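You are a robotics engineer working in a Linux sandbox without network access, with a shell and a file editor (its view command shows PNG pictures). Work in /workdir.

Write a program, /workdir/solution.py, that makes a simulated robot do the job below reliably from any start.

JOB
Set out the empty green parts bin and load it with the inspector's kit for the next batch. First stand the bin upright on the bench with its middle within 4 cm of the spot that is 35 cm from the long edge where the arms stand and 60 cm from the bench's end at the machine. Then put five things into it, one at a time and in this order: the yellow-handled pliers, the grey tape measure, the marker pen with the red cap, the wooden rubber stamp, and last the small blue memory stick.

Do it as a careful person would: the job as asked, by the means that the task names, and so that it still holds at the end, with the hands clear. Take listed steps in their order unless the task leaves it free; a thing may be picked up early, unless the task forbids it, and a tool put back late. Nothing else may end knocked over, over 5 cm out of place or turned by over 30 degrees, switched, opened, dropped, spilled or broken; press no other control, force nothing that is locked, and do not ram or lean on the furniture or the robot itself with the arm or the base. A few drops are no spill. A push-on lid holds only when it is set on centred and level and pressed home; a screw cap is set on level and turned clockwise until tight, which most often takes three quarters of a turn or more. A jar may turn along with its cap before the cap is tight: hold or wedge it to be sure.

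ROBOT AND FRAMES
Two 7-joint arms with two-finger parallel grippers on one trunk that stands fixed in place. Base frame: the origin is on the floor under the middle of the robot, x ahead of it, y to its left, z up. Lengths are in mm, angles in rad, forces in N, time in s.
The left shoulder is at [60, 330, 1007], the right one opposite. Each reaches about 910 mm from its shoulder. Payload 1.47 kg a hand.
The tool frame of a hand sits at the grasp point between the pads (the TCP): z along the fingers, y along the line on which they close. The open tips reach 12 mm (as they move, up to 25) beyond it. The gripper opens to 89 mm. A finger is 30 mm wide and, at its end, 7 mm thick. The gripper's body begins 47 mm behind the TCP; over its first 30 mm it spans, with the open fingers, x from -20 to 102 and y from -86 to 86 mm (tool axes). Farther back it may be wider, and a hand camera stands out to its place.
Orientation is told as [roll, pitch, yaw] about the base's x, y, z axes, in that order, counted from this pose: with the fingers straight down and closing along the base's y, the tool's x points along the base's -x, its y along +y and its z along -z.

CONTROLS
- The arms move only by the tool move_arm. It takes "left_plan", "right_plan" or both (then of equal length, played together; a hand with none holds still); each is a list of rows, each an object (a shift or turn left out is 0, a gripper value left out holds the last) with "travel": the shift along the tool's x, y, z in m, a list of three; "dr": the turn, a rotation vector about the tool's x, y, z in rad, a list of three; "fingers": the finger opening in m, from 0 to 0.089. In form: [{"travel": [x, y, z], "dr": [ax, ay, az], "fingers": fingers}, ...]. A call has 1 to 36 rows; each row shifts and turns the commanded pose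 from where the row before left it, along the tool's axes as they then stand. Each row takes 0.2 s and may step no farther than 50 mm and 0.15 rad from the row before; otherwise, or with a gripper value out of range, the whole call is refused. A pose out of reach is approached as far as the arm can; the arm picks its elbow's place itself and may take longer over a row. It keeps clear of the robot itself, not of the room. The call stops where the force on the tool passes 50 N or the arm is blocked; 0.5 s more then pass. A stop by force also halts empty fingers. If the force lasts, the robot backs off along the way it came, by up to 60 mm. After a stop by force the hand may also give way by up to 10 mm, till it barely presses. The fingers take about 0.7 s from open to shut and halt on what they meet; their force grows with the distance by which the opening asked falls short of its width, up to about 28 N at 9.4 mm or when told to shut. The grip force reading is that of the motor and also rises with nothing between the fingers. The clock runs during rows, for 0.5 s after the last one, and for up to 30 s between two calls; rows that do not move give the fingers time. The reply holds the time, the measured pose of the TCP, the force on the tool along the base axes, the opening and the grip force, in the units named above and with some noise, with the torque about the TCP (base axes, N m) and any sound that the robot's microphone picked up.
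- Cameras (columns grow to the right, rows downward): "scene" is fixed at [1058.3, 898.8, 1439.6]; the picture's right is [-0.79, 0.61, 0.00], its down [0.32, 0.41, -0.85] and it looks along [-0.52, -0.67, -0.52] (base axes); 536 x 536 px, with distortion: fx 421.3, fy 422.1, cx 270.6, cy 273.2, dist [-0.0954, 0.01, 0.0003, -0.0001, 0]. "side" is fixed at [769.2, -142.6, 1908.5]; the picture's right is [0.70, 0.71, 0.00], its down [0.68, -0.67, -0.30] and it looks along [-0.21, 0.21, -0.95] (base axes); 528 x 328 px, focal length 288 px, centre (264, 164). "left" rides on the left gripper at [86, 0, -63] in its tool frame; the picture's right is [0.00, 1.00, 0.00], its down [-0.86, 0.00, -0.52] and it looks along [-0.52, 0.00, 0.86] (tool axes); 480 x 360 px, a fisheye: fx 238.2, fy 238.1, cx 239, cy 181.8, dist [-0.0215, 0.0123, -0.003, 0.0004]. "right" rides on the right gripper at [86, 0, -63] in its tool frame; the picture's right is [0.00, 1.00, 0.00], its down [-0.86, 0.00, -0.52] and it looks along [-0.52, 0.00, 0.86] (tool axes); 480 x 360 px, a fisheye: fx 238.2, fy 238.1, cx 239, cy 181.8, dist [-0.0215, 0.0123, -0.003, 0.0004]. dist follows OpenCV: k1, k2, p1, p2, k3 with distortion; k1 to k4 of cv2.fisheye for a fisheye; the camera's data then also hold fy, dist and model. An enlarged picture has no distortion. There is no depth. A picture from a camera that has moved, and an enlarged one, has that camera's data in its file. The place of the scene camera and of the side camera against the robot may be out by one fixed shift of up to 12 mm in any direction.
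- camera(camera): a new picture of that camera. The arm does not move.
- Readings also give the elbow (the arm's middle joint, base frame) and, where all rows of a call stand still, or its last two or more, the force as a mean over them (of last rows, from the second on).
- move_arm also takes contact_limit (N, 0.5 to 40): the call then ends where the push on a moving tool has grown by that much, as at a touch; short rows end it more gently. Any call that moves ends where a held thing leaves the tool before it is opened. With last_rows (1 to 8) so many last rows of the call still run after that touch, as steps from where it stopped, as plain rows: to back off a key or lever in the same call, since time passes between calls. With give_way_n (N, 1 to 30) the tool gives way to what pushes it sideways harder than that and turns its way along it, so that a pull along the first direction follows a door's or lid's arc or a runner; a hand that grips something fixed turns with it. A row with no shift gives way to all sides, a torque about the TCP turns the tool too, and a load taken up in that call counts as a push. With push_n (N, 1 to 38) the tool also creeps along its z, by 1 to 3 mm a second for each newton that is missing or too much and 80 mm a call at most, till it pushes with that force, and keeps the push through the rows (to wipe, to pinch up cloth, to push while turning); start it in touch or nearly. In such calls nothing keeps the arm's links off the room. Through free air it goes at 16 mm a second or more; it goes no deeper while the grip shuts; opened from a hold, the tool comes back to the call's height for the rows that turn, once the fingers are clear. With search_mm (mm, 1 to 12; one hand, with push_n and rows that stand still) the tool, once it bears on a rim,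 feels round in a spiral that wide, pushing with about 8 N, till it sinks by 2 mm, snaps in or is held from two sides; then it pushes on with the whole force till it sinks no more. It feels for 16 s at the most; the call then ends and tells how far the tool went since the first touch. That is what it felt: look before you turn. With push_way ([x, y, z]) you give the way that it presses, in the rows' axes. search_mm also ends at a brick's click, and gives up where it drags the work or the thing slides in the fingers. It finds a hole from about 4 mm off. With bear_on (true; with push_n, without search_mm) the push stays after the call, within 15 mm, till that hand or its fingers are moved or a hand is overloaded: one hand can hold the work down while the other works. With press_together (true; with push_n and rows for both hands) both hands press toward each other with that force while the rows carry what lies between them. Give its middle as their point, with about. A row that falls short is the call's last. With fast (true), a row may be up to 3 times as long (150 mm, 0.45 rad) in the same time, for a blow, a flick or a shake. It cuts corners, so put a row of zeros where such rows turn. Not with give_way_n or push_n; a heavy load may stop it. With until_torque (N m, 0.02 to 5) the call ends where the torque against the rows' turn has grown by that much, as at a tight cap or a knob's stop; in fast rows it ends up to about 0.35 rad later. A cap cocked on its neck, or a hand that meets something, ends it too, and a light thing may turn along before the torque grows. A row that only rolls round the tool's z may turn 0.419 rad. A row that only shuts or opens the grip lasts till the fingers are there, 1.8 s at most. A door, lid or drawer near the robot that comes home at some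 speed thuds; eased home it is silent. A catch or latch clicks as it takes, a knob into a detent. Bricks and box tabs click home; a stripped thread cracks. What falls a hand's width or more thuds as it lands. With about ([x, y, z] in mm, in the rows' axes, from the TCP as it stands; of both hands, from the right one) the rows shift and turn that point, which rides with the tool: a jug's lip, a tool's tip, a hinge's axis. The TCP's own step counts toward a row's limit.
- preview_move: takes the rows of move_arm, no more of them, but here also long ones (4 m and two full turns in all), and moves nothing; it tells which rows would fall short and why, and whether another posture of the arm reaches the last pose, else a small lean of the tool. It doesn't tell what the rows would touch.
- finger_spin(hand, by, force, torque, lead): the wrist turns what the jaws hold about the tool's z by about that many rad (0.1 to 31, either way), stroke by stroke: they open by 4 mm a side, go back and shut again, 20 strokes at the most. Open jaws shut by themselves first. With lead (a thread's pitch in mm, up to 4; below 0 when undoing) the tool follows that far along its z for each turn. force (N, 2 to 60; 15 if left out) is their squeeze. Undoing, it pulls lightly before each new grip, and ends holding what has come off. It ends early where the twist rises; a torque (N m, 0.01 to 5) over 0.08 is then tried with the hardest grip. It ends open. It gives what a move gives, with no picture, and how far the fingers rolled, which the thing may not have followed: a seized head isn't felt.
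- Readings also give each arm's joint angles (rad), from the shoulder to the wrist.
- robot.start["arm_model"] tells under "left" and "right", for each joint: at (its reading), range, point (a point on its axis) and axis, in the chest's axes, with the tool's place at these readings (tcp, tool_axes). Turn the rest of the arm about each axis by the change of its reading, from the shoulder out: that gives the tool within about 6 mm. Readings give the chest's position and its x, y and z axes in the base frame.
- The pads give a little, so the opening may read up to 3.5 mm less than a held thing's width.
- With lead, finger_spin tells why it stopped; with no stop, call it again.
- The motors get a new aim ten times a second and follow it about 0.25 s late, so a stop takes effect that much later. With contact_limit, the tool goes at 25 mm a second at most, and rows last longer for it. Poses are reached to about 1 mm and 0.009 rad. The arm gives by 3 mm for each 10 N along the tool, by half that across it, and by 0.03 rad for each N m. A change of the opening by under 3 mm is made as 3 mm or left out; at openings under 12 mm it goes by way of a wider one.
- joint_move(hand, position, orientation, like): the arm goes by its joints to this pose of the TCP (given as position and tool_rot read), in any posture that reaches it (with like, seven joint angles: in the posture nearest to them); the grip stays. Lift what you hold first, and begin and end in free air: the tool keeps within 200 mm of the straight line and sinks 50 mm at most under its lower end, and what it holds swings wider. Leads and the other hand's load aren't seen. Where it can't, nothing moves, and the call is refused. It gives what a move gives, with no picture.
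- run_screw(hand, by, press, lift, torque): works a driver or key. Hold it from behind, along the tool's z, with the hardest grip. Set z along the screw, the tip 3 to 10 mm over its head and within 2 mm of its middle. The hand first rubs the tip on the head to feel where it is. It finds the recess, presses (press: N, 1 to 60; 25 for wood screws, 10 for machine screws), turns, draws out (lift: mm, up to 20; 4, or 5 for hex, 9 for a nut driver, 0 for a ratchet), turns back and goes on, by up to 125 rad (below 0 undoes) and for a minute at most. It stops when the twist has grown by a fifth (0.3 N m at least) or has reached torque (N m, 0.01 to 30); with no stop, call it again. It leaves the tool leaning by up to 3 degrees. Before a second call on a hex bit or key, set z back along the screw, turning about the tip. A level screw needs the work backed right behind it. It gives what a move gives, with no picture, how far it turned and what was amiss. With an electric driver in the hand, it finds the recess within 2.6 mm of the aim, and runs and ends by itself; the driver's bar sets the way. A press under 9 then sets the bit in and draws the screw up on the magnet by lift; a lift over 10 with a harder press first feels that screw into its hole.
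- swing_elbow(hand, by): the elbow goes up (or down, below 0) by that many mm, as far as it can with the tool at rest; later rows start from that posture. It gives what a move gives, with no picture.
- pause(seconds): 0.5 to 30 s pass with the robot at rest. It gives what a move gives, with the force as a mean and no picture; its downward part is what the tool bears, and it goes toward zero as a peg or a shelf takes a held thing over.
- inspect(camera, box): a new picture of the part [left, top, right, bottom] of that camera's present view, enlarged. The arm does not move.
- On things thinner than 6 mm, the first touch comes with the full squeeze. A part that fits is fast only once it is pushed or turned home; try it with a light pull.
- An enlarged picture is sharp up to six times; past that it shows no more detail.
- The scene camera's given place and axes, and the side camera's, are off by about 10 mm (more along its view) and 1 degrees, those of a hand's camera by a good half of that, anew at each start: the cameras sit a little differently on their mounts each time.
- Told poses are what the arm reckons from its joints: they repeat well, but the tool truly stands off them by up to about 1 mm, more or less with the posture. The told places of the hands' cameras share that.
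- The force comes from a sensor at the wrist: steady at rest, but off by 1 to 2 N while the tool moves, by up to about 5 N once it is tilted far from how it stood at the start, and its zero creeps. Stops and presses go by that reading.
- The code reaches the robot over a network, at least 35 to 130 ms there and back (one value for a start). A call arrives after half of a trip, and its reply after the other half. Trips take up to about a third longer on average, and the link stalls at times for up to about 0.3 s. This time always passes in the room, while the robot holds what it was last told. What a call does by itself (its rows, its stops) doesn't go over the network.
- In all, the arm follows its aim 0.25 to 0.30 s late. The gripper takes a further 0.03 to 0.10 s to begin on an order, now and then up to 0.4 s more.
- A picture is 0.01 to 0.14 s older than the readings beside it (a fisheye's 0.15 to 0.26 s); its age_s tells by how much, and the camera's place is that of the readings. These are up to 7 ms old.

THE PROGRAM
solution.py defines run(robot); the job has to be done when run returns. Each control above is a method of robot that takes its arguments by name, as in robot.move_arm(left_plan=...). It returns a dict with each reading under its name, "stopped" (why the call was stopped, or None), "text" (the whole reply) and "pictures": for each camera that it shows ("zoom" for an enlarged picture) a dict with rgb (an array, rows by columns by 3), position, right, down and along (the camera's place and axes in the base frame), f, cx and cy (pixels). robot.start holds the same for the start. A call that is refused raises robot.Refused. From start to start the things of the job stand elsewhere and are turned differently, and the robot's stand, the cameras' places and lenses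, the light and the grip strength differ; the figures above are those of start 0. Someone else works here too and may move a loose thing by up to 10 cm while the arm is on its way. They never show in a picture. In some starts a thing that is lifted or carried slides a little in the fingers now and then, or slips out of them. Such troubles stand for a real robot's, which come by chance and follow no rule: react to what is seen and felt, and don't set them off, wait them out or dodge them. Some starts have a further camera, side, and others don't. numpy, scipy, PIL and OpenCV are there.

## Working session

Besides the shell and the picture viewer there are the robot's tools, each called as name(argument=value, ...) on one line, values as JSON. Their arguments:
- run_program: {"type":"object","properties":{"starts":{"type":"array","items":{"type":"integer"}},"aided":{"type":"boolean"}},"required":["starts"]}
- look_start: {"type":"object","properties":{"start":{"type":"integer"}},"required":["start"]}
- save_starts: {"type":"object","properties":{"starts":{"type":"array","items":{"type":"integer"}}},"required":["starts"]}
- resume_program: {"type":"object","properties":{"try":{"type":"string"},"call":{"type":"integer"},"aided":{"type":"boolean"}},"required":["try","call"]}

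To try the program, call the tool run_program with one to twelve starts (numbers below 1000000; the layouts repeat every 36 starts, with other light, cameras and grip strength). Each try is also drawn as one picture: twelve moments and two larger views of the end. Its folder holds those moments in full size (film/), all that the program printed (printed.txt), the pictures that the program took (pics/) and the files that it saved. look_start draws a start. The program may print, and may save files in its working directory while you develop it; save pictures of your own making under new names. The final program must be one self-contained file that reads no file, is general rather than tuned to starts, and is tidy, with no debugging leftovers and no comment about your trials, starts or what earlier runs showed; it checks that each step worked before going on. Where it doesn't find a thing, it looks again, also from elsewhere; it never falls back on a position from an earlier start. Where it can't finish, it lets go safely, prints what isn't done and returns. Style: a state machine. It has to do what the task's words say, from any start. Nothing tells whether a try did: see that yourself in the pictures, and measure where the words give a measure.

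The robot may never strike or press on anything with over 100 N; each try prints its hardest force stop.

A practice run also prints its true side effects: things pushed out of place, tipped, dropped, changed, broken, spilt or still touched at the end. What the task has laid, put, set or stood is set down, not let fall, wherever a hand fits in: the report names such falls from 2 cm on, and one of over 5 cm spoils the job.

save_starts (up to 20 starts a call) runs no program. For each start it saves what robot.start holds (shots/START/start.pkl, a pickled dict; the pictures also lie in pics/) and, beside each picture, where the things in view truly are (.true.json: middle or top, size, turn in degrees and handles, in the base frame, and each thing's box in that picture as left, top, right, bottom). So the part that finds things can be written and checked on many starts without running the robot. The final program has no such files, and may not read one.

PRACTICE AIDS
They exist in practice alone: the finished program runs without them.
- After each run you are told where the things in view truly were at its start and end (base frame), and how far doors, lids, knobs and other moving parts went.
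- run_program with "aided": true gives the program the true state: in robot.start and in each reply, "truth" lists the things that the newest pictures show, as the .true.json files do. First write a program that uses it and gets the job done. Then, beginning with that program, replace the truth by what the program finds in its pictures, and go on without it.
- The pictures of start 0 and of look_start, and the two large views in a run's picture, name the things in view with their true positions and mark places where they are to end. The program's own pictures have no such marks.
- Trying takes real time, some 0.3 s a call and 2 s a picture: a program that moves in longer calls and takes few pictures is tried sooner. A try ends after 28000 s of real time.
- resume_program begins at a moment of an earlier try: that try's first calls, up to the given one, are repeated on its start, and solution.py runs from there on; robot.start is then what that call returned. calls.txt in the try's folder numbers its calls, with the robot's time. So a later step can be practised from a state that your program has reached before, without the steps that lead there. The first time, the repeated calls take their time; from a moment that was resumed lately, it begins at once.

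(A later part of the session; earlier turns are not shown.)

```bash
cd /workdir; cat > /tmp/summ2.py <<'E'
import json,pickle,glob,sys
for s in range(36):
    d=pickle.load(open(f'shots/{s}/start.pkl','rb'))
    th={}
    for f in glob.glob(f'shots/{s}/pics/*.true.json'):
        for t in json.load(open(f))['things']: th[t['name']]=t
    o=f"{s:2d} {len(d['pictures'])} B{th['robot bench']['top'][:2]}".replace('.0','')
    for n in ['parts bin','pliers','tape measure','marker pen','rubber stamp','memory stick']:
        t=th[n]
        o+=f" {n[:3]}({t['centre'][0]:.0f},{t['centre'][1]:.0f},{t['centre'][2]:.0f}|{t['yaw']:.0f},{t['tilt']})"
    print(o, set(th)-{'parts bin','pliers','tape measure','marker pen','rubber stamp','memory stick','robot bench'} or '')
E
python3 /tmp/summ2.py
cat > /tmp/mont.py <<'E'
import pickle,sys,numpy as np,cv2
cam=sys.argv[1]; ss=[int(a) for a in sys.argv[3:]]; cols=int(sys.argv[2])
ims=[pickle.load(open(f'shots/{s}/start.pkl','rb'))['pictures'][cam]['rgb'][:,:,::-1].copy() for s in ss]
for i,s in zip(ims,ss): cv2.putText(i,str(s),(5,20),0,0.7,(0,255,255),2)
H=max(i.shape[0] for i in ims);W=max(i.shape[1] for i in ims)
rows=(len(ims)+cols-1)//cols
o=np.zeros((H*rows,W*cols,3),np.uint8)
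for k,i in enumerate(ims): o[k//cols*H:k//cols*H+i.shape[0],k%cols*W:k%cols*W+i.shape[1]]=i
cv2.imwrite(f'/tmp/m_{cam}.png',o)
E
python3 /tmp/mont.py scene 3 1 2 3 4 5 6 7 8 9; python3 /tmp/mont.py side 3 1 2 3 4 5 6 7 8 9 10 11 12
```

```text
 0 4 B[1000, 85] par(788,313,782|0,0) pli(607,-163,728|-129,1) tap(879,-241,753|-36,1) mar(640,-344,729|-75,0) rub(559,62,759|48,0) mem(714,-165,724|75,0) 
 1 4 B[1050, 35] par(820,72,782|-3,0) pli(593,-132,728|126,1) tap(899,-256,753|67,1) mar(736,-307,729|-99,0) rub(591,17,759|-26,0) mem(774,-204,724|-12,0) 
 2 4 B[1000, 135] par(788,332,782|178,0) pli(661,41,728|71,1) tap(786,-144,753|79,1) mar(679,-244,729|-34,0) rub(552,194,759|-152,0) mem(700,-100,724|180,0) 
 3 4 B[1050, 35] par(806,182,782|-75,0) pli(635,-141,728|-3,1) tap(857,-311,753|-131,1) mar(685,-379,729|-47,0) rub(637,-12,759|-157,0) mem(710,-230,724|-176,0) 
 4 4 B[1000, 35] par(764,53,782|-8,0) pli(560,-149,728|152,1) tap(803,-318,753|6,1) mar(654,-376,729|27,0) rub(571,39,759|163,0) mem(691,-221,724|-133,0) 
 5 4 B[1000, 35] par(750,235,782|-90,0) pli(534,-174,728|-104,1) tap(834,-244,753|65,1) mar(596,-295,729|8,0) rub(569,-12,759|-160,0) mem(640,-225,724|-95,0) 
 6 4 B[1000, 85] par(750,285,782|-90,0) pli(660,25,728|-113,1) tap(838,-218,753|-137,1) mar(591,-298,729|7,0) rub(531,59,759|-73,0) mem(674,-200,724|-81,0) 
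 7 4 B[1000, 85] par(770,169,782|-69,0) pli(562,-131,728|-65,1) tap(808,-285,753|118,1) mar(640,-338,729|145,0) rub(544,61,759|107,0) mem(785,-187,724|37,0) 
 8 4 B[1000, 135] par(751,264,782|179,0) pli(535,-60,728|-96,1) tap(823,-231,753|106,1) mar(648,-292,729|91,0) rub(625,74,759|118,0) mem(762,-119,724|122,0) 
 9 4 B[1000, 85] par(766,262,782|101,0) pli(535,-80,728|-122,1) tap(769,-269,753|3,1) mar(629,-306,729|155,0) rub(545,112,759|-26,0) mem(692,-190,724|-128,0) 
10 4 B[1000, 85] par(780,291,782|-94,0) pli(571,-101,728|-57,1) tap(841,-237,753|18,1) mar(667,-344,729|-54,0) rub(582,93,759|-133,0) mem(740,-165,724|-66,0) 
11 4 B[1000, 85] par(764,121,782|-46,0) pli(563,-140,728|97,1) tap(823,-262,753|157,1) mar(600,-325,729|61,0) rub(544,65,759|-45,0) mem(708,-220,724|-83,0) 
12 4 B[1000, 35] par(750,235,782|-90,0) pli(632,-131,728|93,1) tap(809,-237,753|78,1) mar(630,-305,729|122,0) rub(561,23,759|133,0) mem(743,-210,724|-173,0) 
13 4 B[1000, 35] par(783,205,782|160,0) pli(599,-149,728|76,1) tap(761,-351,753|-126,1) mar(625,-403,729|-64,0) rub(561,54,759|78,0) mem(688,-227,724|-149,0) 
14 4 B[1000, 135] par(796,373,782|1,0) pli(577,-29,728|36,1) tap(908,-160,753|50,1) mar(653,-199,729|144,0) rub(633,149,759|-177,0) mem(776,-103,724|-27,0) 
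15 4 B[1000, 85] par(764,275,782|3,0) pli(680,21,728|-91,1) tap(854,-209,753|-69,1) mar(676,-300,729|150,0) rub(539,62,759|85,0) mem(707,-162,724|24,0) 
16 4 B[1000, 85] par(763,241,782|-170,0) pli(560,-64,728|-166,1) tap(789,-257,753|-150,1) mar(679,-388,729|83,0) rub(532,53,759|56,0) mem(700,-150,724|-180,0) 
17 4 B[1000, 85] par(803,253,782|0,0) pli(653,-3,728|-92,1) tap(800,-213,753|99,1) mar(656,-250,729|46,0) rub(555,135,759|172,0) mem(680,-140,724|123,0) 
18 4 B[1000, 35] par(807,270,782|172,0) pli(574,-99,728|-147,1) tap(789,-222,753|-140,1) mar(637,-246,729|179,0) rub(568,13,759|74,0) mem(700,-200,724|180,0) 
19 4 B[1050, 135] par(827,209,782|13,0) pli(592,-43,728|91,1) tap(843,-216,753|-43,1) mar(635,-305,729|-122,0) rub(587,124,759|-172,0) mem(739,-159,724|-171,0) 
20 4 B[1000, 135] par(774,263,782|79,0) pli(562,-58,728|-144,1) tap(829,-276,753|107,1) mar(643,-308,729|-24,0) rub(574,92,759|44,0) mem(719,-136,724|-97,0) 
21 4 B[1000, 85] par(797,180,782|82,0) pli(562,-113,728|-145,1) tap(823,-250,753|-75,1) mar(675,-310,729|79,0) rub(591,97,759|155,0) mem(752,-191,724|124,0) 
22 4 B[1000, 135] par(750,335,782|-90,0) pli(538,-39,728|111,1) tap(820,-238,753|-22,1) mar(643,-348,729|51,0) rub(626,112,759|-150,0) mem(758,-132,724|-159,0) 
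23 4 B[1000, 35] par(842,102,782|11,0) pli(613,-163,728|-97,1) tap(805,-225,753|-8,1) mar(660,-385,729|-89,0) rub(545,-84,759|86,0) mem(700,-200,724|180,0) 
24 4 B[1000, 135] par(855,216,782|-95,0) pli(584,-88,728|-47,1) tap(902,-173,753|179,1) mar(723,-297,729|61,0) rub(616,105,759|-74,0) mem(757,-112,724|-21,0) 
25 4 B[1000, 135] par(805,224,782|-90,0) pli(609,-3,728|180,1) tap(865,-234,753|102,1) mar(624,-264,729|-53,0) rub(563,93,759|-61,0) mem(823,-127,724|-177,0) 
26 4 B[1000, 85] par(801,217,782|-168,0) pli(600,-53,728|-19,1) tap(837,-220,753|89,1) mar(665,-352,729|94,0) rub(560,54,759|12,0) mem(708,-173,724|-168,0) 
27 4 B[1000, 135] par(750,335,782|-90,0) pli(537,-39,728|-99,1) tap(784,-118,753|-131,1) mar(598,-239,729|93,0) rub(556,141,759|125,0) mem(681,-61,724|-12,0) 
28 4 B[1000, 135] par(827,302,782|174,0) pli(607,76,728|19,1) tap(828,-160,753|139,1) mar(660,-266,729|-4,0) rub(582,183,759|19,0) mem(746,-107,724|155,0) 
29 4 B[1000, 85] par(904,171,782|91,0) pli(651,-100,728|71,1) tap(874,-237,753|160,1) mar(658,-387,729|-147,0) rub(523,27,759|-110,0) mem(774,-180,724|-38,0) 
30 4 B[1000, 85] par(763,143,782|95,0) pli(555,-100,728|50,1) tap(808,-308,753|64,1) mar(623,-351,729|-180,0) rub(535,54,759|150,0) mem(673,-200,724|-51,0) 
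31 4 B[1000, 35] par(784,188,782|-89,0) pli(600,-16,728|144,1) tap(828,-260,753|-13,1) mar(655,-358,729|92,0) rub(596,104,759|161,0) mem(726,-212,724|55,0) 
32 4 B[1000, 85] par(806,303,782|174,0) pli(570,-77,728|48,1) tap(873,-237,753|-94,1) mar(627,-333,729|-146,0) rub(531,68,759|-85,0) mem(684,-197,724|-14,0) 
33 4 B[1000, 35] par(820,110,782|-6,0) pli(564,-218,728|-122,1) tap(842,-296,753|153,1) mar(711,-378,729|-142,0) rub(548,-54,759|89,0) mem(758,-242,724|6,0) 
34 4 B[1000, 135] par(887,176,782|155,0) pli(566,-99,728|-98,1) tap(791,-148,753|-90,1) mar(611,-318,729|-132,0) rub(579,51,759|-175,0) mem(671,-122,724|83,0) 
35 4 B[1000, 135] par(791,344,782|-3,0) pli(521,-13,728|-87,1) tap(755,-190,753|-115,1) mar(629,-212,729|78,0) rub(610,203,759|-179,0) mem(668,-27,724|20,0) 
```

View /tmp/m_scene.png

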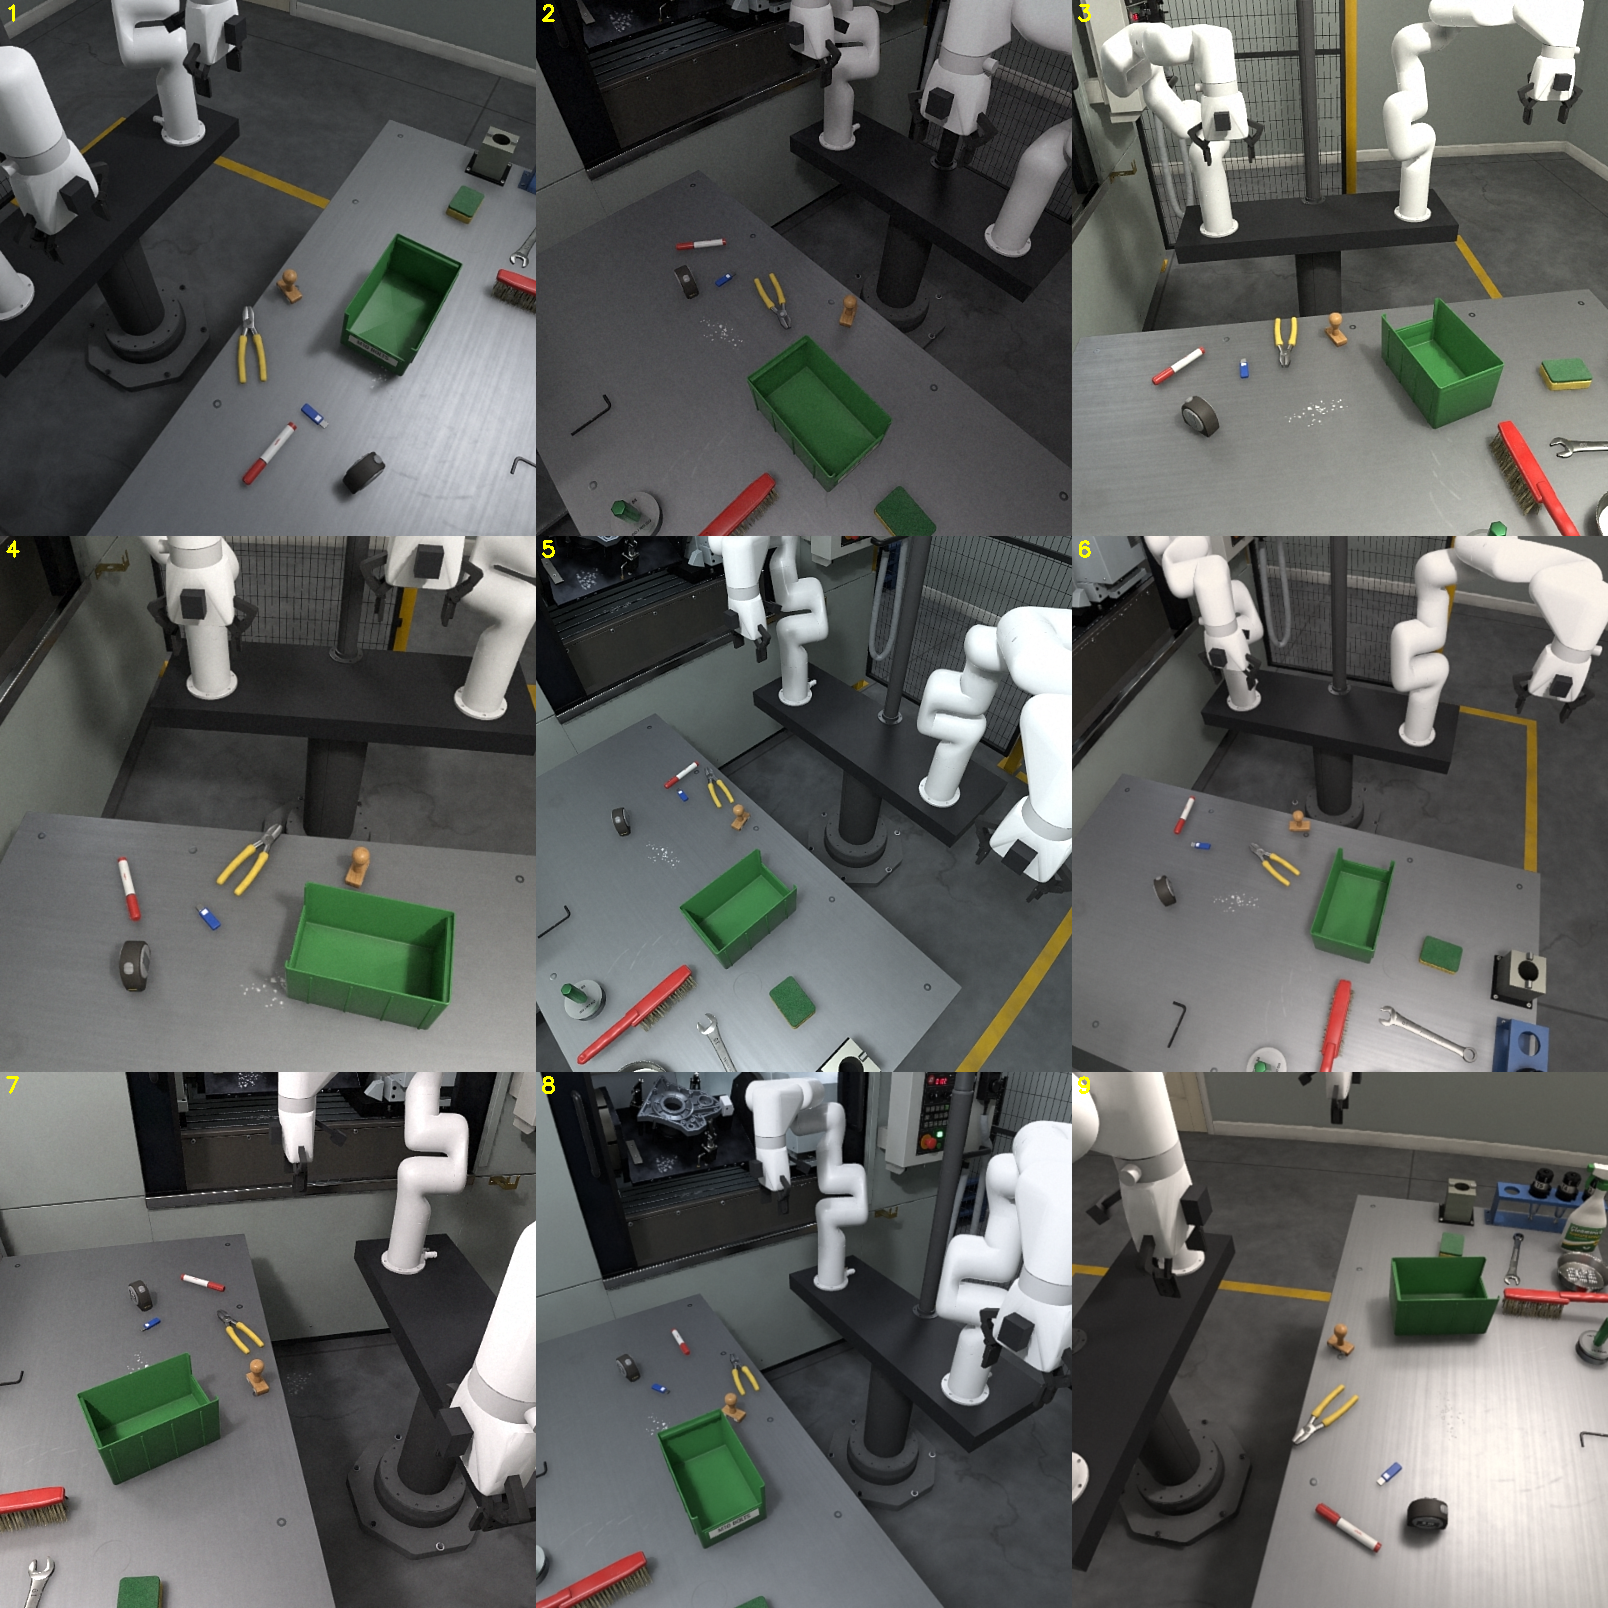

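View /tmp/m_side.png

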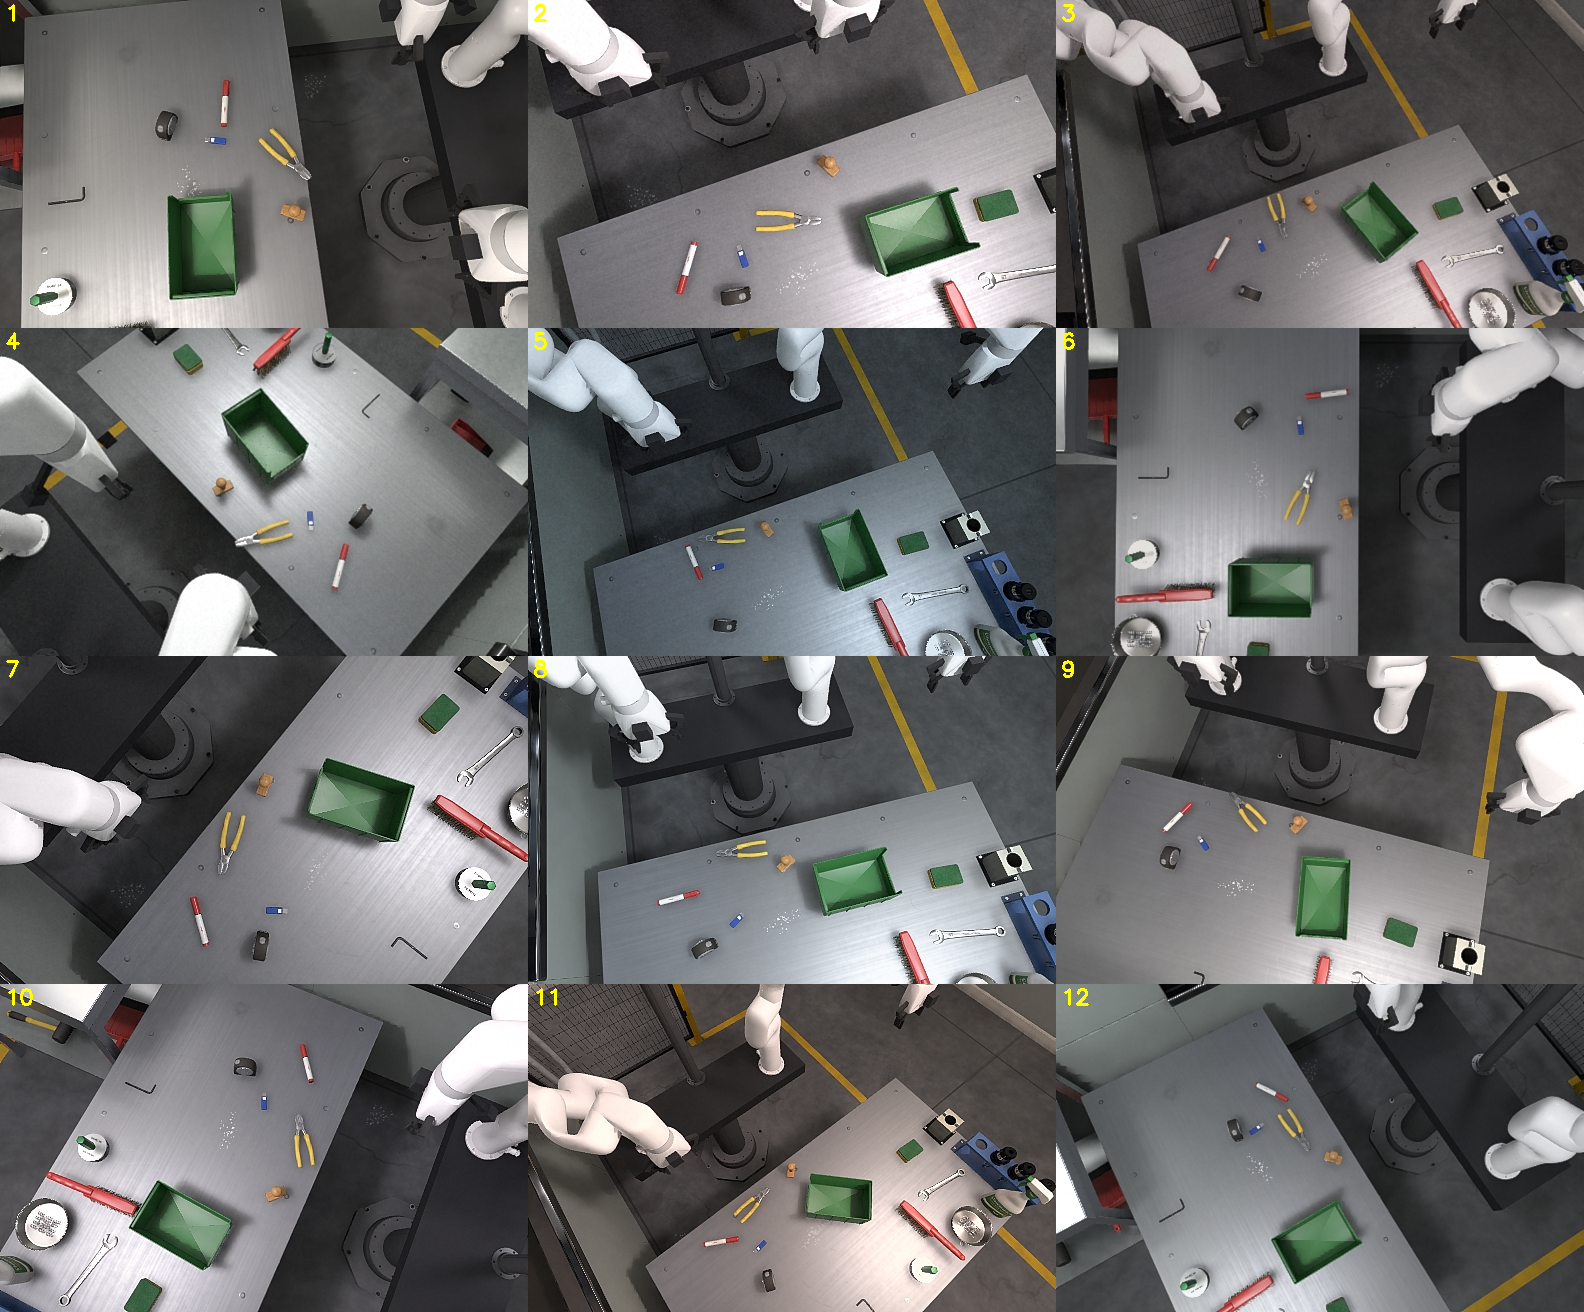

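```bash
mkdir -p /workdir/dev && cd /workdir && cat > dev/kin.py <<'E'
import numpy as np
from scipy.spatial.transform import Rotation as Rot
DOWN=np.diag([-1.,1.,-1.])
def rpy_to_R(r): return Rot.from_euler('xyz',r).as_matrix()@DOWN
def R_to_rpy(R): return Rot.from_matrix(R@DOWN).as_euler('xyz')
def unit(v):
    v=np.asarray(v,float); return v/np.linalg.norm(v)
def rows_between(p0,R0,p1,R1,fingers=None,step=45.,turn=0.14):
    rv=Rot.from_matrix(R0.T@R1).as_rotvec()
    n=max(1,int(np.ceil(max(np.linalg.norm(p1-p0)/step,np.linalg.norm(rv)/turn))))
    rows=[];R=R0.copy();dR=Rot.from_rotvec(rv/n).as_matrix()
    for i in range(n):
        row={'travel':[float(x) for x in R.T@(p1-p0)/n/1000],'dr':[float(x) for x in rv/n]}
        if fingers is not None: row['fingers']=fingers/1000
        rows.append(row);R=R@dR
    return rows
def look_R(z,xhint):
    z=unit(z);x=np.asarray(xhint,float);x=unit(x-z*(x@z));return np.column_stack([x,np.cross(z,x),z])
E
cat > dev/expl_common.py <<'E'
import pickle
class X:
    def __init__(s,robot): s.r=robot; s.last=robot.start; s.log=[]
    def pose(s,h): return np.array(s.last[h+'_position']),rpy_to_R(s.last[h+'_tool_rot'])
    def go(s,h,p,R,fingers=None,**k):
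        p0,R0=s.pose(h); rows=rows_between(p0,R0,np.array(p,float),R,fingers)
        for i in range(0,len(rows),36):
            s.last=s.r.move_arm(**{h+'_plan':rows[i:i+36]},**k)
        p1,R1=s.pose(h)
        print('go',h,np.round(p),'err',np.round(p1-p,1),round(float(np.linalg.norm(Rot.from_matrix(R1.T@R).as_rotvec())),3),s.last['stopped'],s.last[h+'_joint angles'],list(s.last.get('pictures',{})))
        return s.last
    def grip(s,h,w):
        s.last=s.r.move_arm(**{h+'_plan':[{'fingers':w/1000}]}); return s.last
    def shot(s,cam,tag,box=None):
        r=s.r.camera(camera=cam) if box is None else s.r.inspect(camera=cam,box=box)
        pic=list(r['pictures'].values())[0]
        s.log.append(dict(tag=tag,cam=cam,pic=pic,state={k:v for k,v in s.last.items() if k not in('pictures',)},reply={k:v for k,v in r.items() if k!='pictures'}))
        return pic
    def save(s,name='log.pkl'): pickle.dump(s.log,open(name,'wb'))
E
cat > dev/e1.py <<'E'
def run(robot):
    import os
    print(os.getcwd(), os.listdir('.'), [a for a in dir(robot) if not a.startswith('_')])
    x=X(robot)
    r=robot.camera(camera='right'); print(r['text']); print(list(r))
    r=robot.inspect(camera='scene',box=[135,305,285,455]); print(r['text']); print({k:(v if k!='rgb' else v.shape) for k,v in r['pictures']['zoom'].items()})
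    x.shot('scene','items',[60,220,260,330])
    r=x.go('left',[600,400,1000],DOWN); print(r['text'])
    x.shot('left','l1')
    x.go('left',[700,313,950],look_R([0.3,0,-1],[-1,0,0]))
    x.shot('left','l2')
    x.shot('left','l2z',[120,80,360,320])
    print(robot.preview_move(right_plan=[{'travel':[-0.45,0.1,0.4]}])['text'])
    r=x.go('right',[600,-163,900],DOWN)
    x.shot('right','r1')
    x.shot('right','r1z',[120,80,360,320])
    x.go('right',[600,-163,900],Rot.from_euler('z',1.57).as_matrix()@DOWN)
    x.shot('right','r2')
    x.go('right',[600,-163,900],Rot.from_euler('z',3.1).as_matrix()@DOWN)
    x.shot('right','r3')
    x.save()
E
cat dev/kin.py dev/expl_common.py dev/e1.py > solution.py
```

```text
(no output)
```

run_program(starts=[0], aided=true)

```text
start 0: the program ran to its end; ended at 12 s after 16 calls; force stops 0; side effects: none; picture: runs/003_start0/film.png
truly, at the start (base frame, mm): parts bin middle [788.0, 313.0, 782.0], turned 0.0 degrees; robot bench top [1000.0, 85.0, 720.0], turned 180.0 degrees; pliers middle [607.0, -163.0, 728.0], turned -129.0 degrees; tape measure middle [879.0, -241.0, 753.0], turned -36.0 degrees; marker pen middle [640.0, -344.0, 729.0], turned -75.0 degrees; rubber stamp middle [559.0, 62.0, 759.0], turned 48.0 degrees; memory stick middle [714.0, -165.0, 724.0], turned 75.0 degrees
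truly, at the end (base frame, mm): parts bin middle [788.0, 313.0, 782.0], turned 0.0 degrees; robot bench top [1000.0, 85.0, 720.0], turned 180.0 degrees; pliers middle [607.0, -163.0, 728.0], turned -129.0 degrees; tape measure middle [879.0, -241.0, 753.0], turned -36.0 degrees; marker pen middle [640.0, -344.0, 729.0], turned -75.0 degrees; rubber stamp middle [559.0, 62.0, 759.0], turned 48.0 degrees; memory stick middle [714.0, -165.0, 724.0], turned 75.0 degrees; sponge middle [800.0, 520.0, 736.0]; chip brush middle [1070.0, 320.0, 759.0], turned -177.0 degrees; spanner middle [986.0, 519.0, 725.0], turned -100.0 degrees
/workdir/runs/003_start0 ['.link', 'solution.py', 'printed.txt', 'pics'] ['Refused', 'start']
taken
['stopped', 'text', 'taken', 'truth', 'pictures']
3.46 times; it has an f, cx and cy of its own
{'position': array([1058.3,  898.8, 1439.6]), 'right': array([-0.7898,  0.6134,  0.    ]), 'down': array([ 0.3207,  0.4129, -0.8525]), 'along': array([-0.5229, -0.6733, -0.5228]), 'f': 1457.8, 'cx': 483.8, 'cy': -109.9, 'age_s': 0.089, 'rgb': (536, 536, 3)}
go left [ 600  400 1000] err [-0.4  0.   0. ] 0.0 None [-0.15, 0.232, 0.024, 1.655, -0.005, 1.253, 3.016] []
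clock: 3.0
left_position: [599.6, 400.0, 1000.0]
left_tool_rot: [0.0, 0.0, 0.0]
left_ft_force: [0.3, -0.4, 0.4]
left_torque: [0.07, 0.05, 0.0]
left_gripper_width: 89.0
left_grip_force: 0.0
left_joint angles: [-0.15, 0.232, 0.024, 1.655, -0.005, 1.253, 3.016]
left_elbow: [178.0, 347.1, 1280.2]
right_position: [363.9, -143.7, 1155.1]
right_tool_rot: [0.0, 0.0, 0.0]
right_ft_force: [0.0, -0.1, 0.1]
right_torque: [0.02, 0.01, 0.0]
right_gripper_width: 89.0
right_grip_force: 0.0
right_joint angles: [1.005, -0.393, -0.337, 1.859, -0.127, 1.655, -2.459]
right_elbow: [38.9, -395.1, 1297.0]
left joints allow a turn about the tool's z of: [6.283, 0.0]
chest position: [-0.1, -0.2, 1006.9]
chest axes: [[1.0, 0.0, 0.0], [0.0, 1.0, 0.0], [0.0, 0.0, 1.0]]
go left [700 313 950] err [-0.8  0.8  0.1] 0.006 None [0.316, 0.403, -0.339, 1.676, 0.175, 0.803, 3.061] []
right hand would fall short: row 1 (row 1: the arm is stretched; short by 115.0 mm and 0.0 rad; no clear posture reaches the last pose from here)
go right [ 600 -163  900] err [0.4 0.7 0.1] 0.004 None [0.773, 0.438, -0.557, 1.731, 0.262, 1.051, -3.014] []
go right [ 600 -163  900] err [-1.2  0.7 -0.8] 0.631 None [-0.634, 1.552, 1.908, 1.649, -1.527, 1.901, -3.054] []
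go right [ 600 -163  900] err [-0.4  0.3  0. ] 2.161 None [-0.632, 1.55, 1.908, 1.646, -1.525, 1.902, -3.058] []
```

```bash
cd /workdir/runs/003_start0; ls -R . | head -60; cat calls.txt; python3 - <<'E'
import cv2,glob,numpy as np
fs=sorted(glob.glob('pics/*.png'));print(fs)
ims=[cv2.imread(f) for f in fs if '000_' not in f]
H=max(i.shape[0] for i in ims);W=max(i.shape[1] for i in ims);cols=3
o=np.zeros((H*((len(ims)+2)//3),W*cols,3),np.uint8)
for k,i in enumerate(ims): o[k//cols*H:k//cols*H+i.shape[0],k%cols*W:k%cols*W+i.shape[1]]=i
cv2.imwrite('/tmp/m.png',o)
E
```

```text
.:
calls.txt
film
film.png
log.pkl
pics
printed.txt
solution.py

./film:
00_0s.png
01_0s.png
02_0s.png
03_7s.png
04_7s.png
05_7s.png
06_7s.png
07_7s.png
08_7s.png
09_12s.png
10_12s.png
11_12s.png

./pics:
000_left.json
000_left.png
000_right.json
000_right.png
000_scene.json
000_scene.png
000_side.json
000_side.png
001_right.json
001_right.png
002_zoom.json
002_zoom.png
003_zoom.json
003_zoom.png
005_left.json
005_left.png
007_left.json
007_left.png
008_zoom.json
008_zoom.png
012_right.json
012_right.png
013_zoom.json
013_zoom.png
015_right.json
015_right.png
017_right.json
017_right.png
1 0.1 s camera
2 0.2 s inspect
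3 0.2 s inspect
4 3.0 s move_arm
5 3.1 s camera
6 4.6 s move_arm
7 4.7 s camera
8 4.8 s inspect
9 4.8 s preview_move
10 7.0 s move_arm
11 7.1 s camera
12 7.2 s inspect
13 10.1 s move_arm
14 10.2 s camera
15 11.8 s move_arm
16 11.8 s camera
['pics/000_left.png', 'pics/000_right.png', 'pics/000_scene.png', 'pics/000_side.png', 'pics/001_right.png', 'pics/002_zoom.png', 'pics/003_zoom.png', 'pics/005_left.png', 'pics/007_left.png', 'pics/008_zoom.png', 'pics/012_right.png', 'pics/013_zoom.png', 'pics/015_right.png', 'pics/017_right.png']
```

View /tmp/m.png

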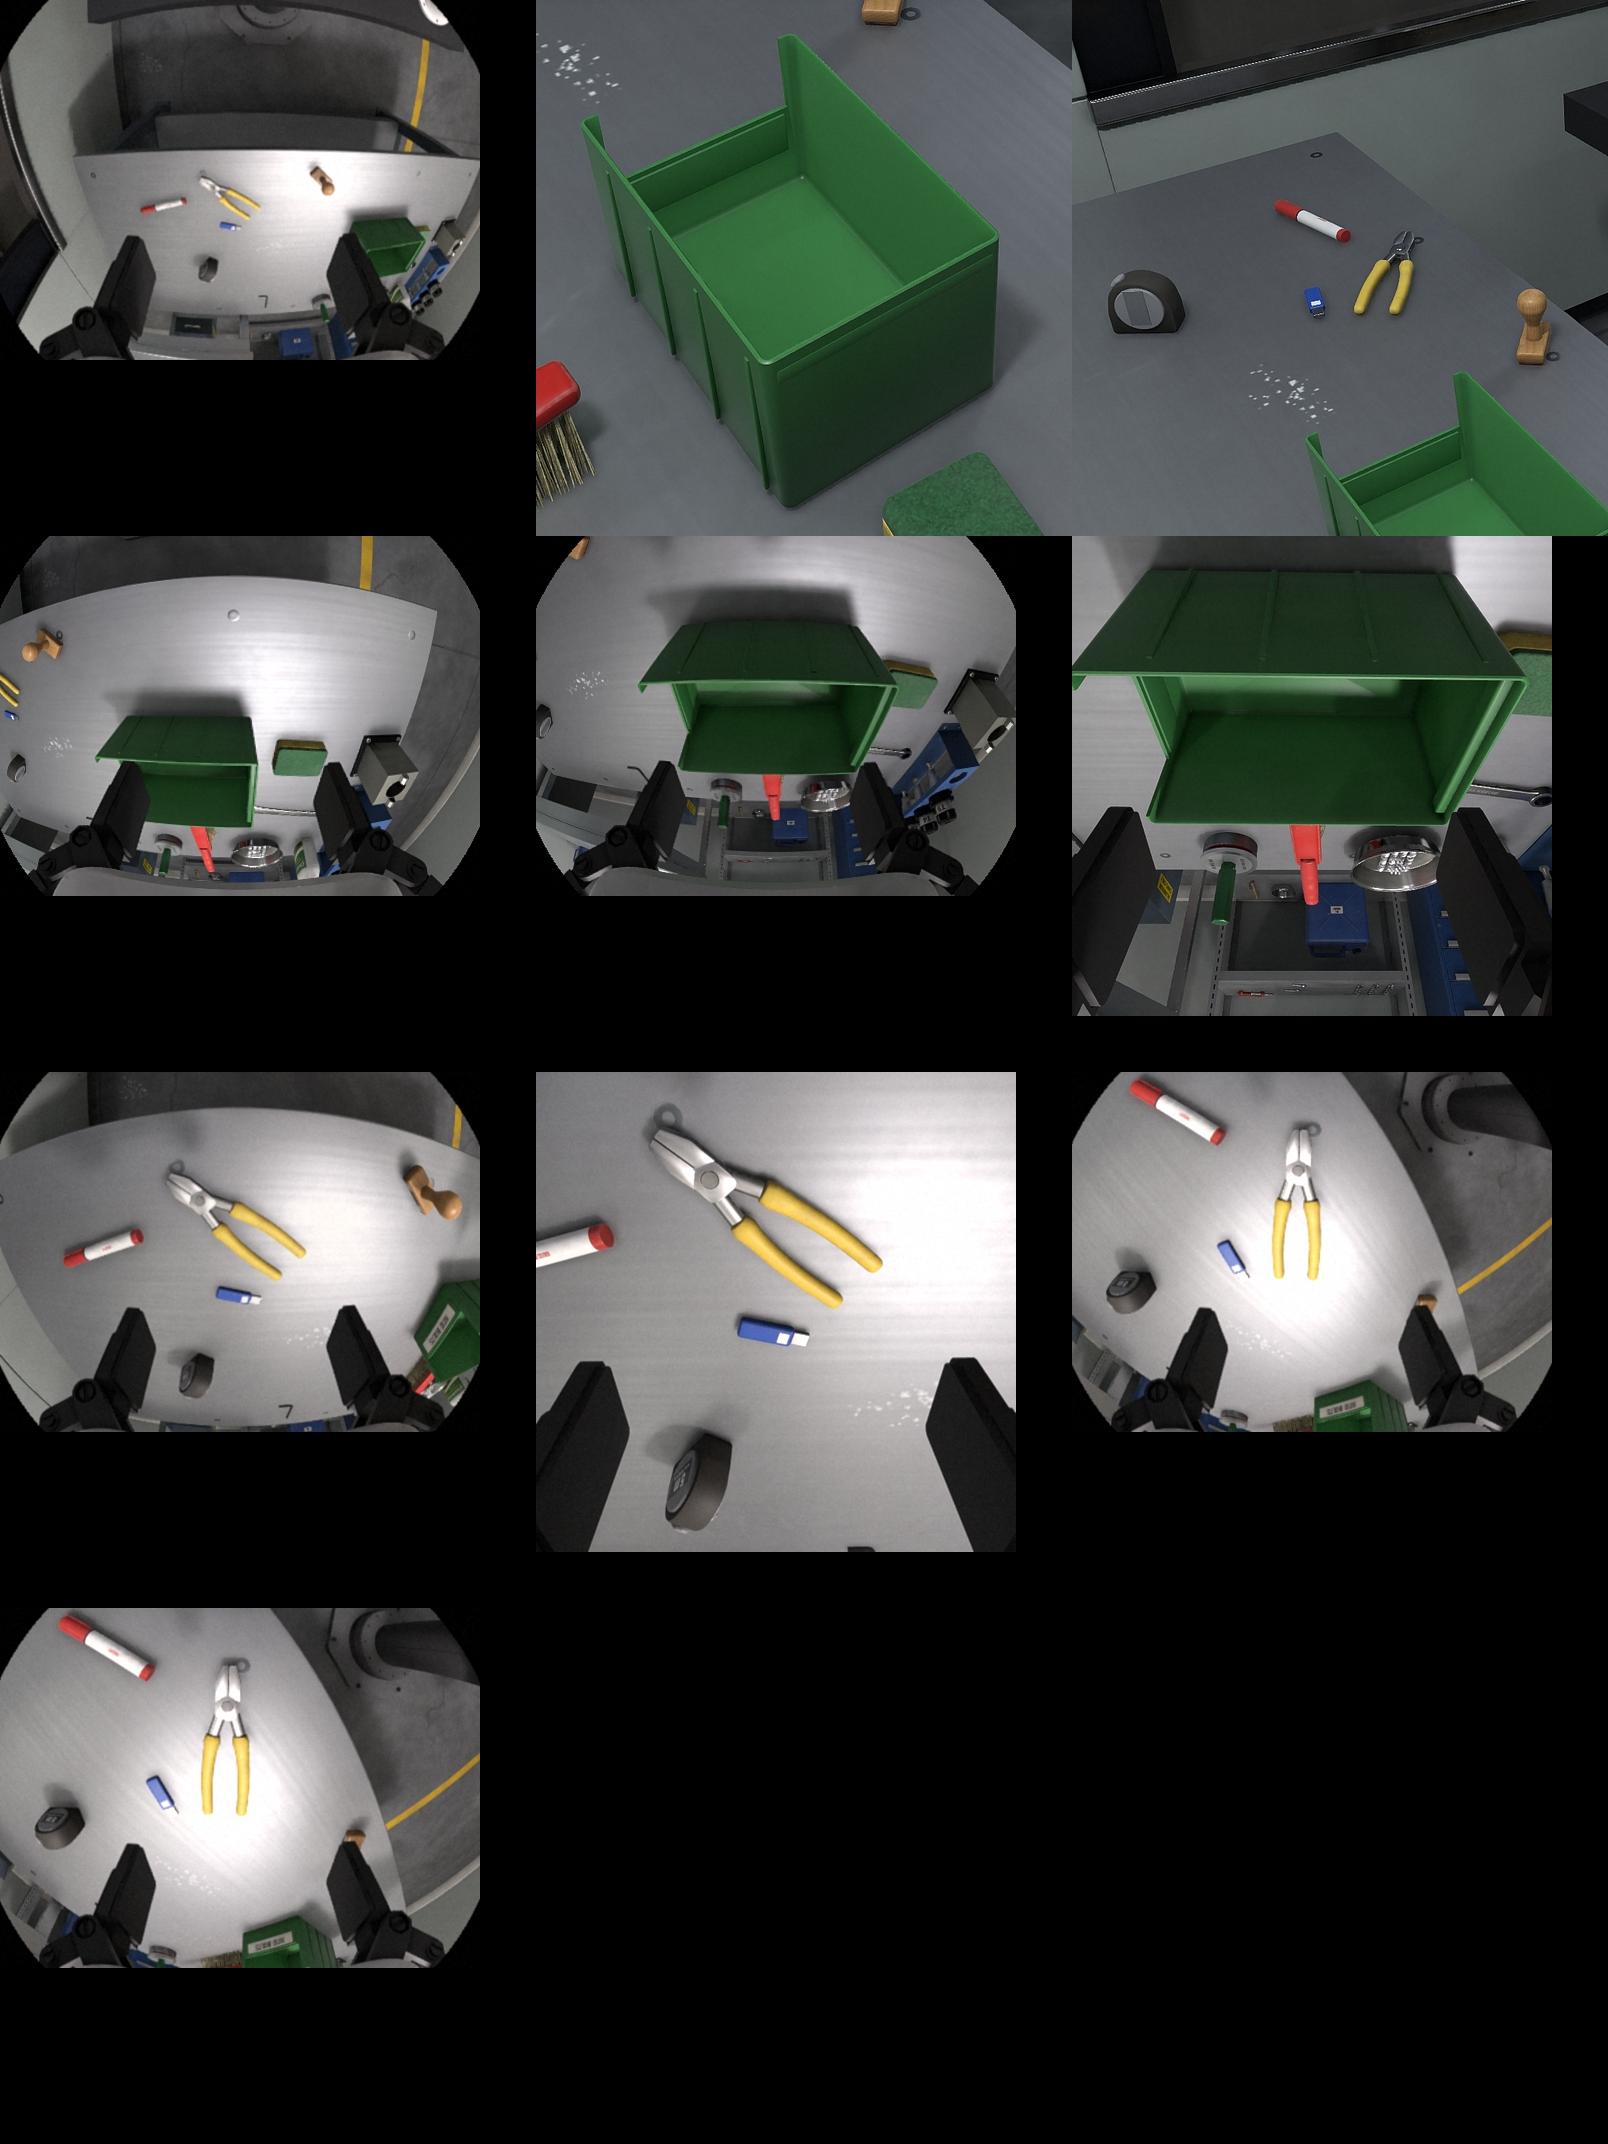

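```bash
cd /workdir && cat >> dev/kin.py <<'E'
def skew(a): return np.array([[0,-a[2],a[1]],[a[2],0,-a[0]],[-a[1],a[0],0]])
class Arm:
    def __init__(s,start,h):
        m=start['arm_model'][h]; C=np.array(start['chest axes']).T; c=np.array(start['chest position'])
        C=np.eye(3)
        s.q0=np.array(m['at']); s.rng=np.array(m['range']); s.P=np.array(m['point'])@C.T+c
        s.A=np.array([unit(a) for a in m['axis']])@C.T; s.tcp=C@np.array(m['tcp'])+c
        s.Rt=C@np.array(m['tool_axes']).T
        s.K=[skew(a) for a in s.A]; s.K2=[k@k for k in s.K]; s.h=h
    def fk(s,q,full=False):
        R=np.eye(3);t=np.zeros(3);P=[];A=[]
        for i in range(7):
            P.append(R@s.P[i]+t);A.append(R@s.A[i])
            d=q[i]-s.q0[i];Ri=np.eye(3)+np.sin(d)*s.K[i]+(1-np.cos(d))*s.K2[i]
            t=t+R@(s.P[i]-Ri@s.P[i]);R=R@Ri
        p=R@s.tcp+t;Rt=R@s.Rt
        return (p,Rt,np.array(P),np.array(A)) if full else (p,Rt)
    def ik(s,p,R,q=None,n=100):
        if q is None:
            a=np.arctan2(p[1]-s.P[0][1],p[0]-s.P[0][0])*s.A[0][2]
            q=np.array([a,0.5,0,1.7,0,1.0,0.])
        q=np.array(q,float)
        for it in range(n):
            pp,RR,P,A=s.fk(q,True)
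            e=np.r_[(p-pp)/300,Rot.from_matrix(R@RR.T).as_rotvec()]
            J=np.vstack([np.cross(A,pp-P).T/300,A.T])
            Ji=J.T@np.linalg.inv(J@J.T+1e-4*np.eye(6))
            z=np.zeros(7);z[2]=-0.3*q[2]
            dq=Ji@e+(np.eye(7)-Ji@J)@z*(it<n-10)
            dq*=min(1,0.3/np.abs(dq).max())
            q=np.clip(q+dq,s.rng[:,0],s.rng[:,1])
            if np.abs(dq).max()<1e-4:break
        return q,np.linalg.norm(e[:3])*300,np.linalg.norm(e[3:])
E
cat >> dev/expl_common.py <<'E'
    def jm(s,h,p,R,q=None):
        arm=Arm(s.r.start,h); q,e1,e2=arm.ik(np.array(p,float),R,q)
        try:
            s.last=s.r.joint_move(hand=h,position=[float(v) for v in p],orientation=[float(v) for v in R_to_rpy(R)],like=[float(v) for v in q])
        except s.r.Refused as e:
            print('refused',e); return None
        p1,R1=s.pose(h)
        print('jm',h,np.round(p),'ik',np.round(q,2),round(e1,1),round(e2,3),'err',np.round(p1-p,1),round(float(np.linalg.norm(Rot.from_matrix(R1.T@R).as_rotvec())),3),s.last['stopped'],s.last[h+'_joint angles'],s.last['clock'])
        return s.last
E
cat > dev/e2.py <<'E'
def run(robot):
    x=X(robot)
    c=robot.start['pictures']['scene']
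    P=c['position']+c['along']*800+c['down']*80
    box=[170,150,370,350]
    x.go('left',[450,680,1036],DOWN)
    x.shot('scene','bg',box)
    R0=look_R(c['down'],-c['along'])
    x.jm('left',P,R0)
    for w in (89,40,20,0):
        x.grip('left',w)
        print(w,x.last['left_gripper_width'])
        for a in ((0,45,90,135,-45,-90,-135) if w==20 else (0,90)):
            x.go('left',P,R0@Rot.from_euler('z',a,degrees=True).as_matrix())
            x.shot('scene',f'h{w}_{a}',box)
        x.go('left',P,R0)
        x.shot('left',f'f{w}')
        x.shot('left',f'fz{w}',[120,120,360,360])
    x.grip('left',89)
    # bin views
    B=np.array([788,313,782.])
    for k,(h,cp) in enumerate([('left',[560,313,830]),('left',[560,313,1000]),('left',[720,313,1100]),('left',[700,560,1000]),('right',[680,20,950]),('right',[660,0,820])]):
        cp=np.array(cp,float)
        if k==4: x.jm('left',[450,600,1100],look_R([0,0,-1],[1,0,0]))
        al=unit(B-cp); up=unit(np.array([0,0,1.])-al*al[2])
        # camera above the tool axis
        z=al*0.857+up*0.516; xx=up*0.857-al*0.516
        R=look_R(z,xx); p=cp-R@np.array([86,0,-63])
        if cp[2]<900: p[2]+=40
        if x.jm(h,p,R) is None: continue
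        x.shot(h,f'b{k}'); x.shot(h,f'bz{k}',[90,30,390,330])
    x.save()
E
cat dev/kin.py dev/expl_common.py dev/e2.py > solution.py
```

```text
(no output)
```

run_program(starts=[0], aided=true)

```text
start 0: the program ran to its end; ended at 70 s after 63 calls; force stops 1, the hardest at 50 N; side effects: none; picture: runs/004_start0/film.png
truly, at the start (base frame, mm): parts bin middle [788.0, 313.0, 782.0], turned 0.0 degrees; robot bench top [1000.0, 85.0, 720.0], turned 180.0 degrees; pliers middle [607.0, -163.0, 728.0], turned -129.0 degrees; tape measure middle [879.0, -241.0, 753.0], turned -36.0 degrees; marker pen middle [640.0, -344.0, 729.0], turned -75.0 degrees; rubber stamp middle [559.0, 62.0, 759.0], turned 48.0 degrees; memory stick middle [714.0, -165.0, 724.0], turned 75.0 degrees
truly, at the end (base frame, mm): parts bin middle [788.0, 313.0, 782.0], turned 0.0 degrees; robot bench top [1000.0, 85.0, 720.0], turned 180.0 degrees; pliers middle [607.0, -163.0, 728.0], turned -129.0 degrees; tape measure middle [879.0, -241.0, 753.0], turned -36.0 degrees; marker pen middle [640.0, -344.0, 729.0], turned -75.0 degrees; rubber stamp middle [559.0, 62.0, 759.0], turned 48.0 degrees; memory stick middle [714.0, -165.0, 724.0], turned 75.0 degrees; chip brush middle [1070.0, 320.0, 759.0], turned -177.0 degrees
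truly, parts that move: spray bottle trigger turns from 0 (shut) to 20 (open) degrees: -0 at the start, -0 to -0 on the way, -0 at the end
 0.5] 0.006 None [0.063, 0.274, -0.058, 1.869, -0.63, 0.754, 1.34] []
20 19.5
go left [666. 393. 953.] err [-0.2 -0.5 -0.4] 0.003 None [0.063, 0.272, -0.059, 1.876, -0.637, 0.745, 1.342] []
go left [666. 393. 953.] err [1.  0.6 0.1] 0.004 None [-0.007, 0.272, 0.017, 1.871, -0.663, 0.754, 0.567] []
go left [666. 393. 953.] err [-0.6 -0.6  0.4] 0.003 None [-0.075, 0.272, 0.094, 1.869, -0.679, 0.771, -0.208] []
go left [666. 393. 953.] err [0.3 0.3 0.1] 0.004 None [-0.14, 0.278, 0.166, 1.862, -0.707, 0.782, -0.972] []
go left [666. 393. 953.] err [0.1 0.5 0.2] 0.005 None [0.113, 0.271, -0.117, 1.88, -0.613, 0.733, 2.112] []
go left [666. 393. 953.] err [-0.  -0.5 -0.9] 0.004 None [0.199, 0.278, -0.208, 1.876, -0.581, 0.73, 2.882] []
go left [666. 393. 953.] err [ 0.4 -0.7  0.6] 0.004 None [1.084, 0.663, -1.26, 1.894, 0.325, 0.665, 3.063] []
go left [666. 393. 953.] err [-0.  -0.5  0.8] 0.004 None [0.77, 0.377, -0.846, 1.902, -0.255, 0.646, 1.094] []
0 0.0
go left [666. 393. 953.] err [-0.3  0.2 -0.2] 0.004 None [0.768, 0.379, -0.845, 1.904, -0.255, 0.644, 1.096] []
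go left [666. 393. 953.] err [-0.1  0.  -0.6] 0.006 None [0.506, 0.309, -0.55, 1.89, -0.426, 0.684, -0.36] []
go left [666. 393. 953.] err [0.6 0.1 0. ] 0.009 None [0.75, 0.382, -0.829, 1.888, -0.246, 0.663, 1.093] []
jm left [648. 313. 809.] ik [ 0.2   1.44 -0.17  1.72  0.23 -1.66  0.18] 60.5 0.234 err [2.4 0.5 9.4] 0.02 None [-0.895, 1.241, 0.714, 2.206, 2.44, 1.665, 2.473] 55.0
jm left [603. 313. 902.] ik [ 0.06  0.58 -0.    2.55  0.06 -1.34 -0.  ] 0.0 0.0 err [ -46.7 -111.2 -108.5] 2.2 stopped (left hand): the force on the tool passed its limit at 50 N (the readings are from after the stop); the commanded pose is now the measured one [-0.831, 0.796, 0.667, 2.197, 1.471, 0.956, 1.676] 57.5
jm left [700. 313. 995.] ik [ 0.02  0.18 -0.    2.09 -0.11  0.12  0.12] 0.0 0.0 err [ 0.5 -0.5  0.3] 0.006 None [0.009, 0.183, 0.009, 2.086, -0.129, 0.122, 0.134] 60.5
jm left [717. 514. 905.] ik [-0.65  1.29  0.    0.69  1.31  1.78 -2.03] 0.0 0.0 err [0.2 0.2 0.2] 0.005 None [-0.658, 1.283, 0.038, 0.696, 1.276, 1.772, -2.03] 64.0
jm left [ 450  600 1100] ik [-0.61 -0.01  0.    1.67 -0.    1.48 -0.61] 0.0 0.0 err [-0.3 -0.1 -0.3] 0.004 None [-0.559, -0.005, -0.045, 1.667, -0.002, 1.484, -0.604] 66.6
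jm right [703.  83. 867.] ik [ 0.35  0.97  0.    1.46  2.18  1.17 -2.58] 0.0 0.0 err [-0.  -0.1 -0. ] 0.004 None [0.319, 0.976, 0.049, 1.454, 2.145, 1.155, -2.588] 70.0
refused it found no way there; nothing moved
```

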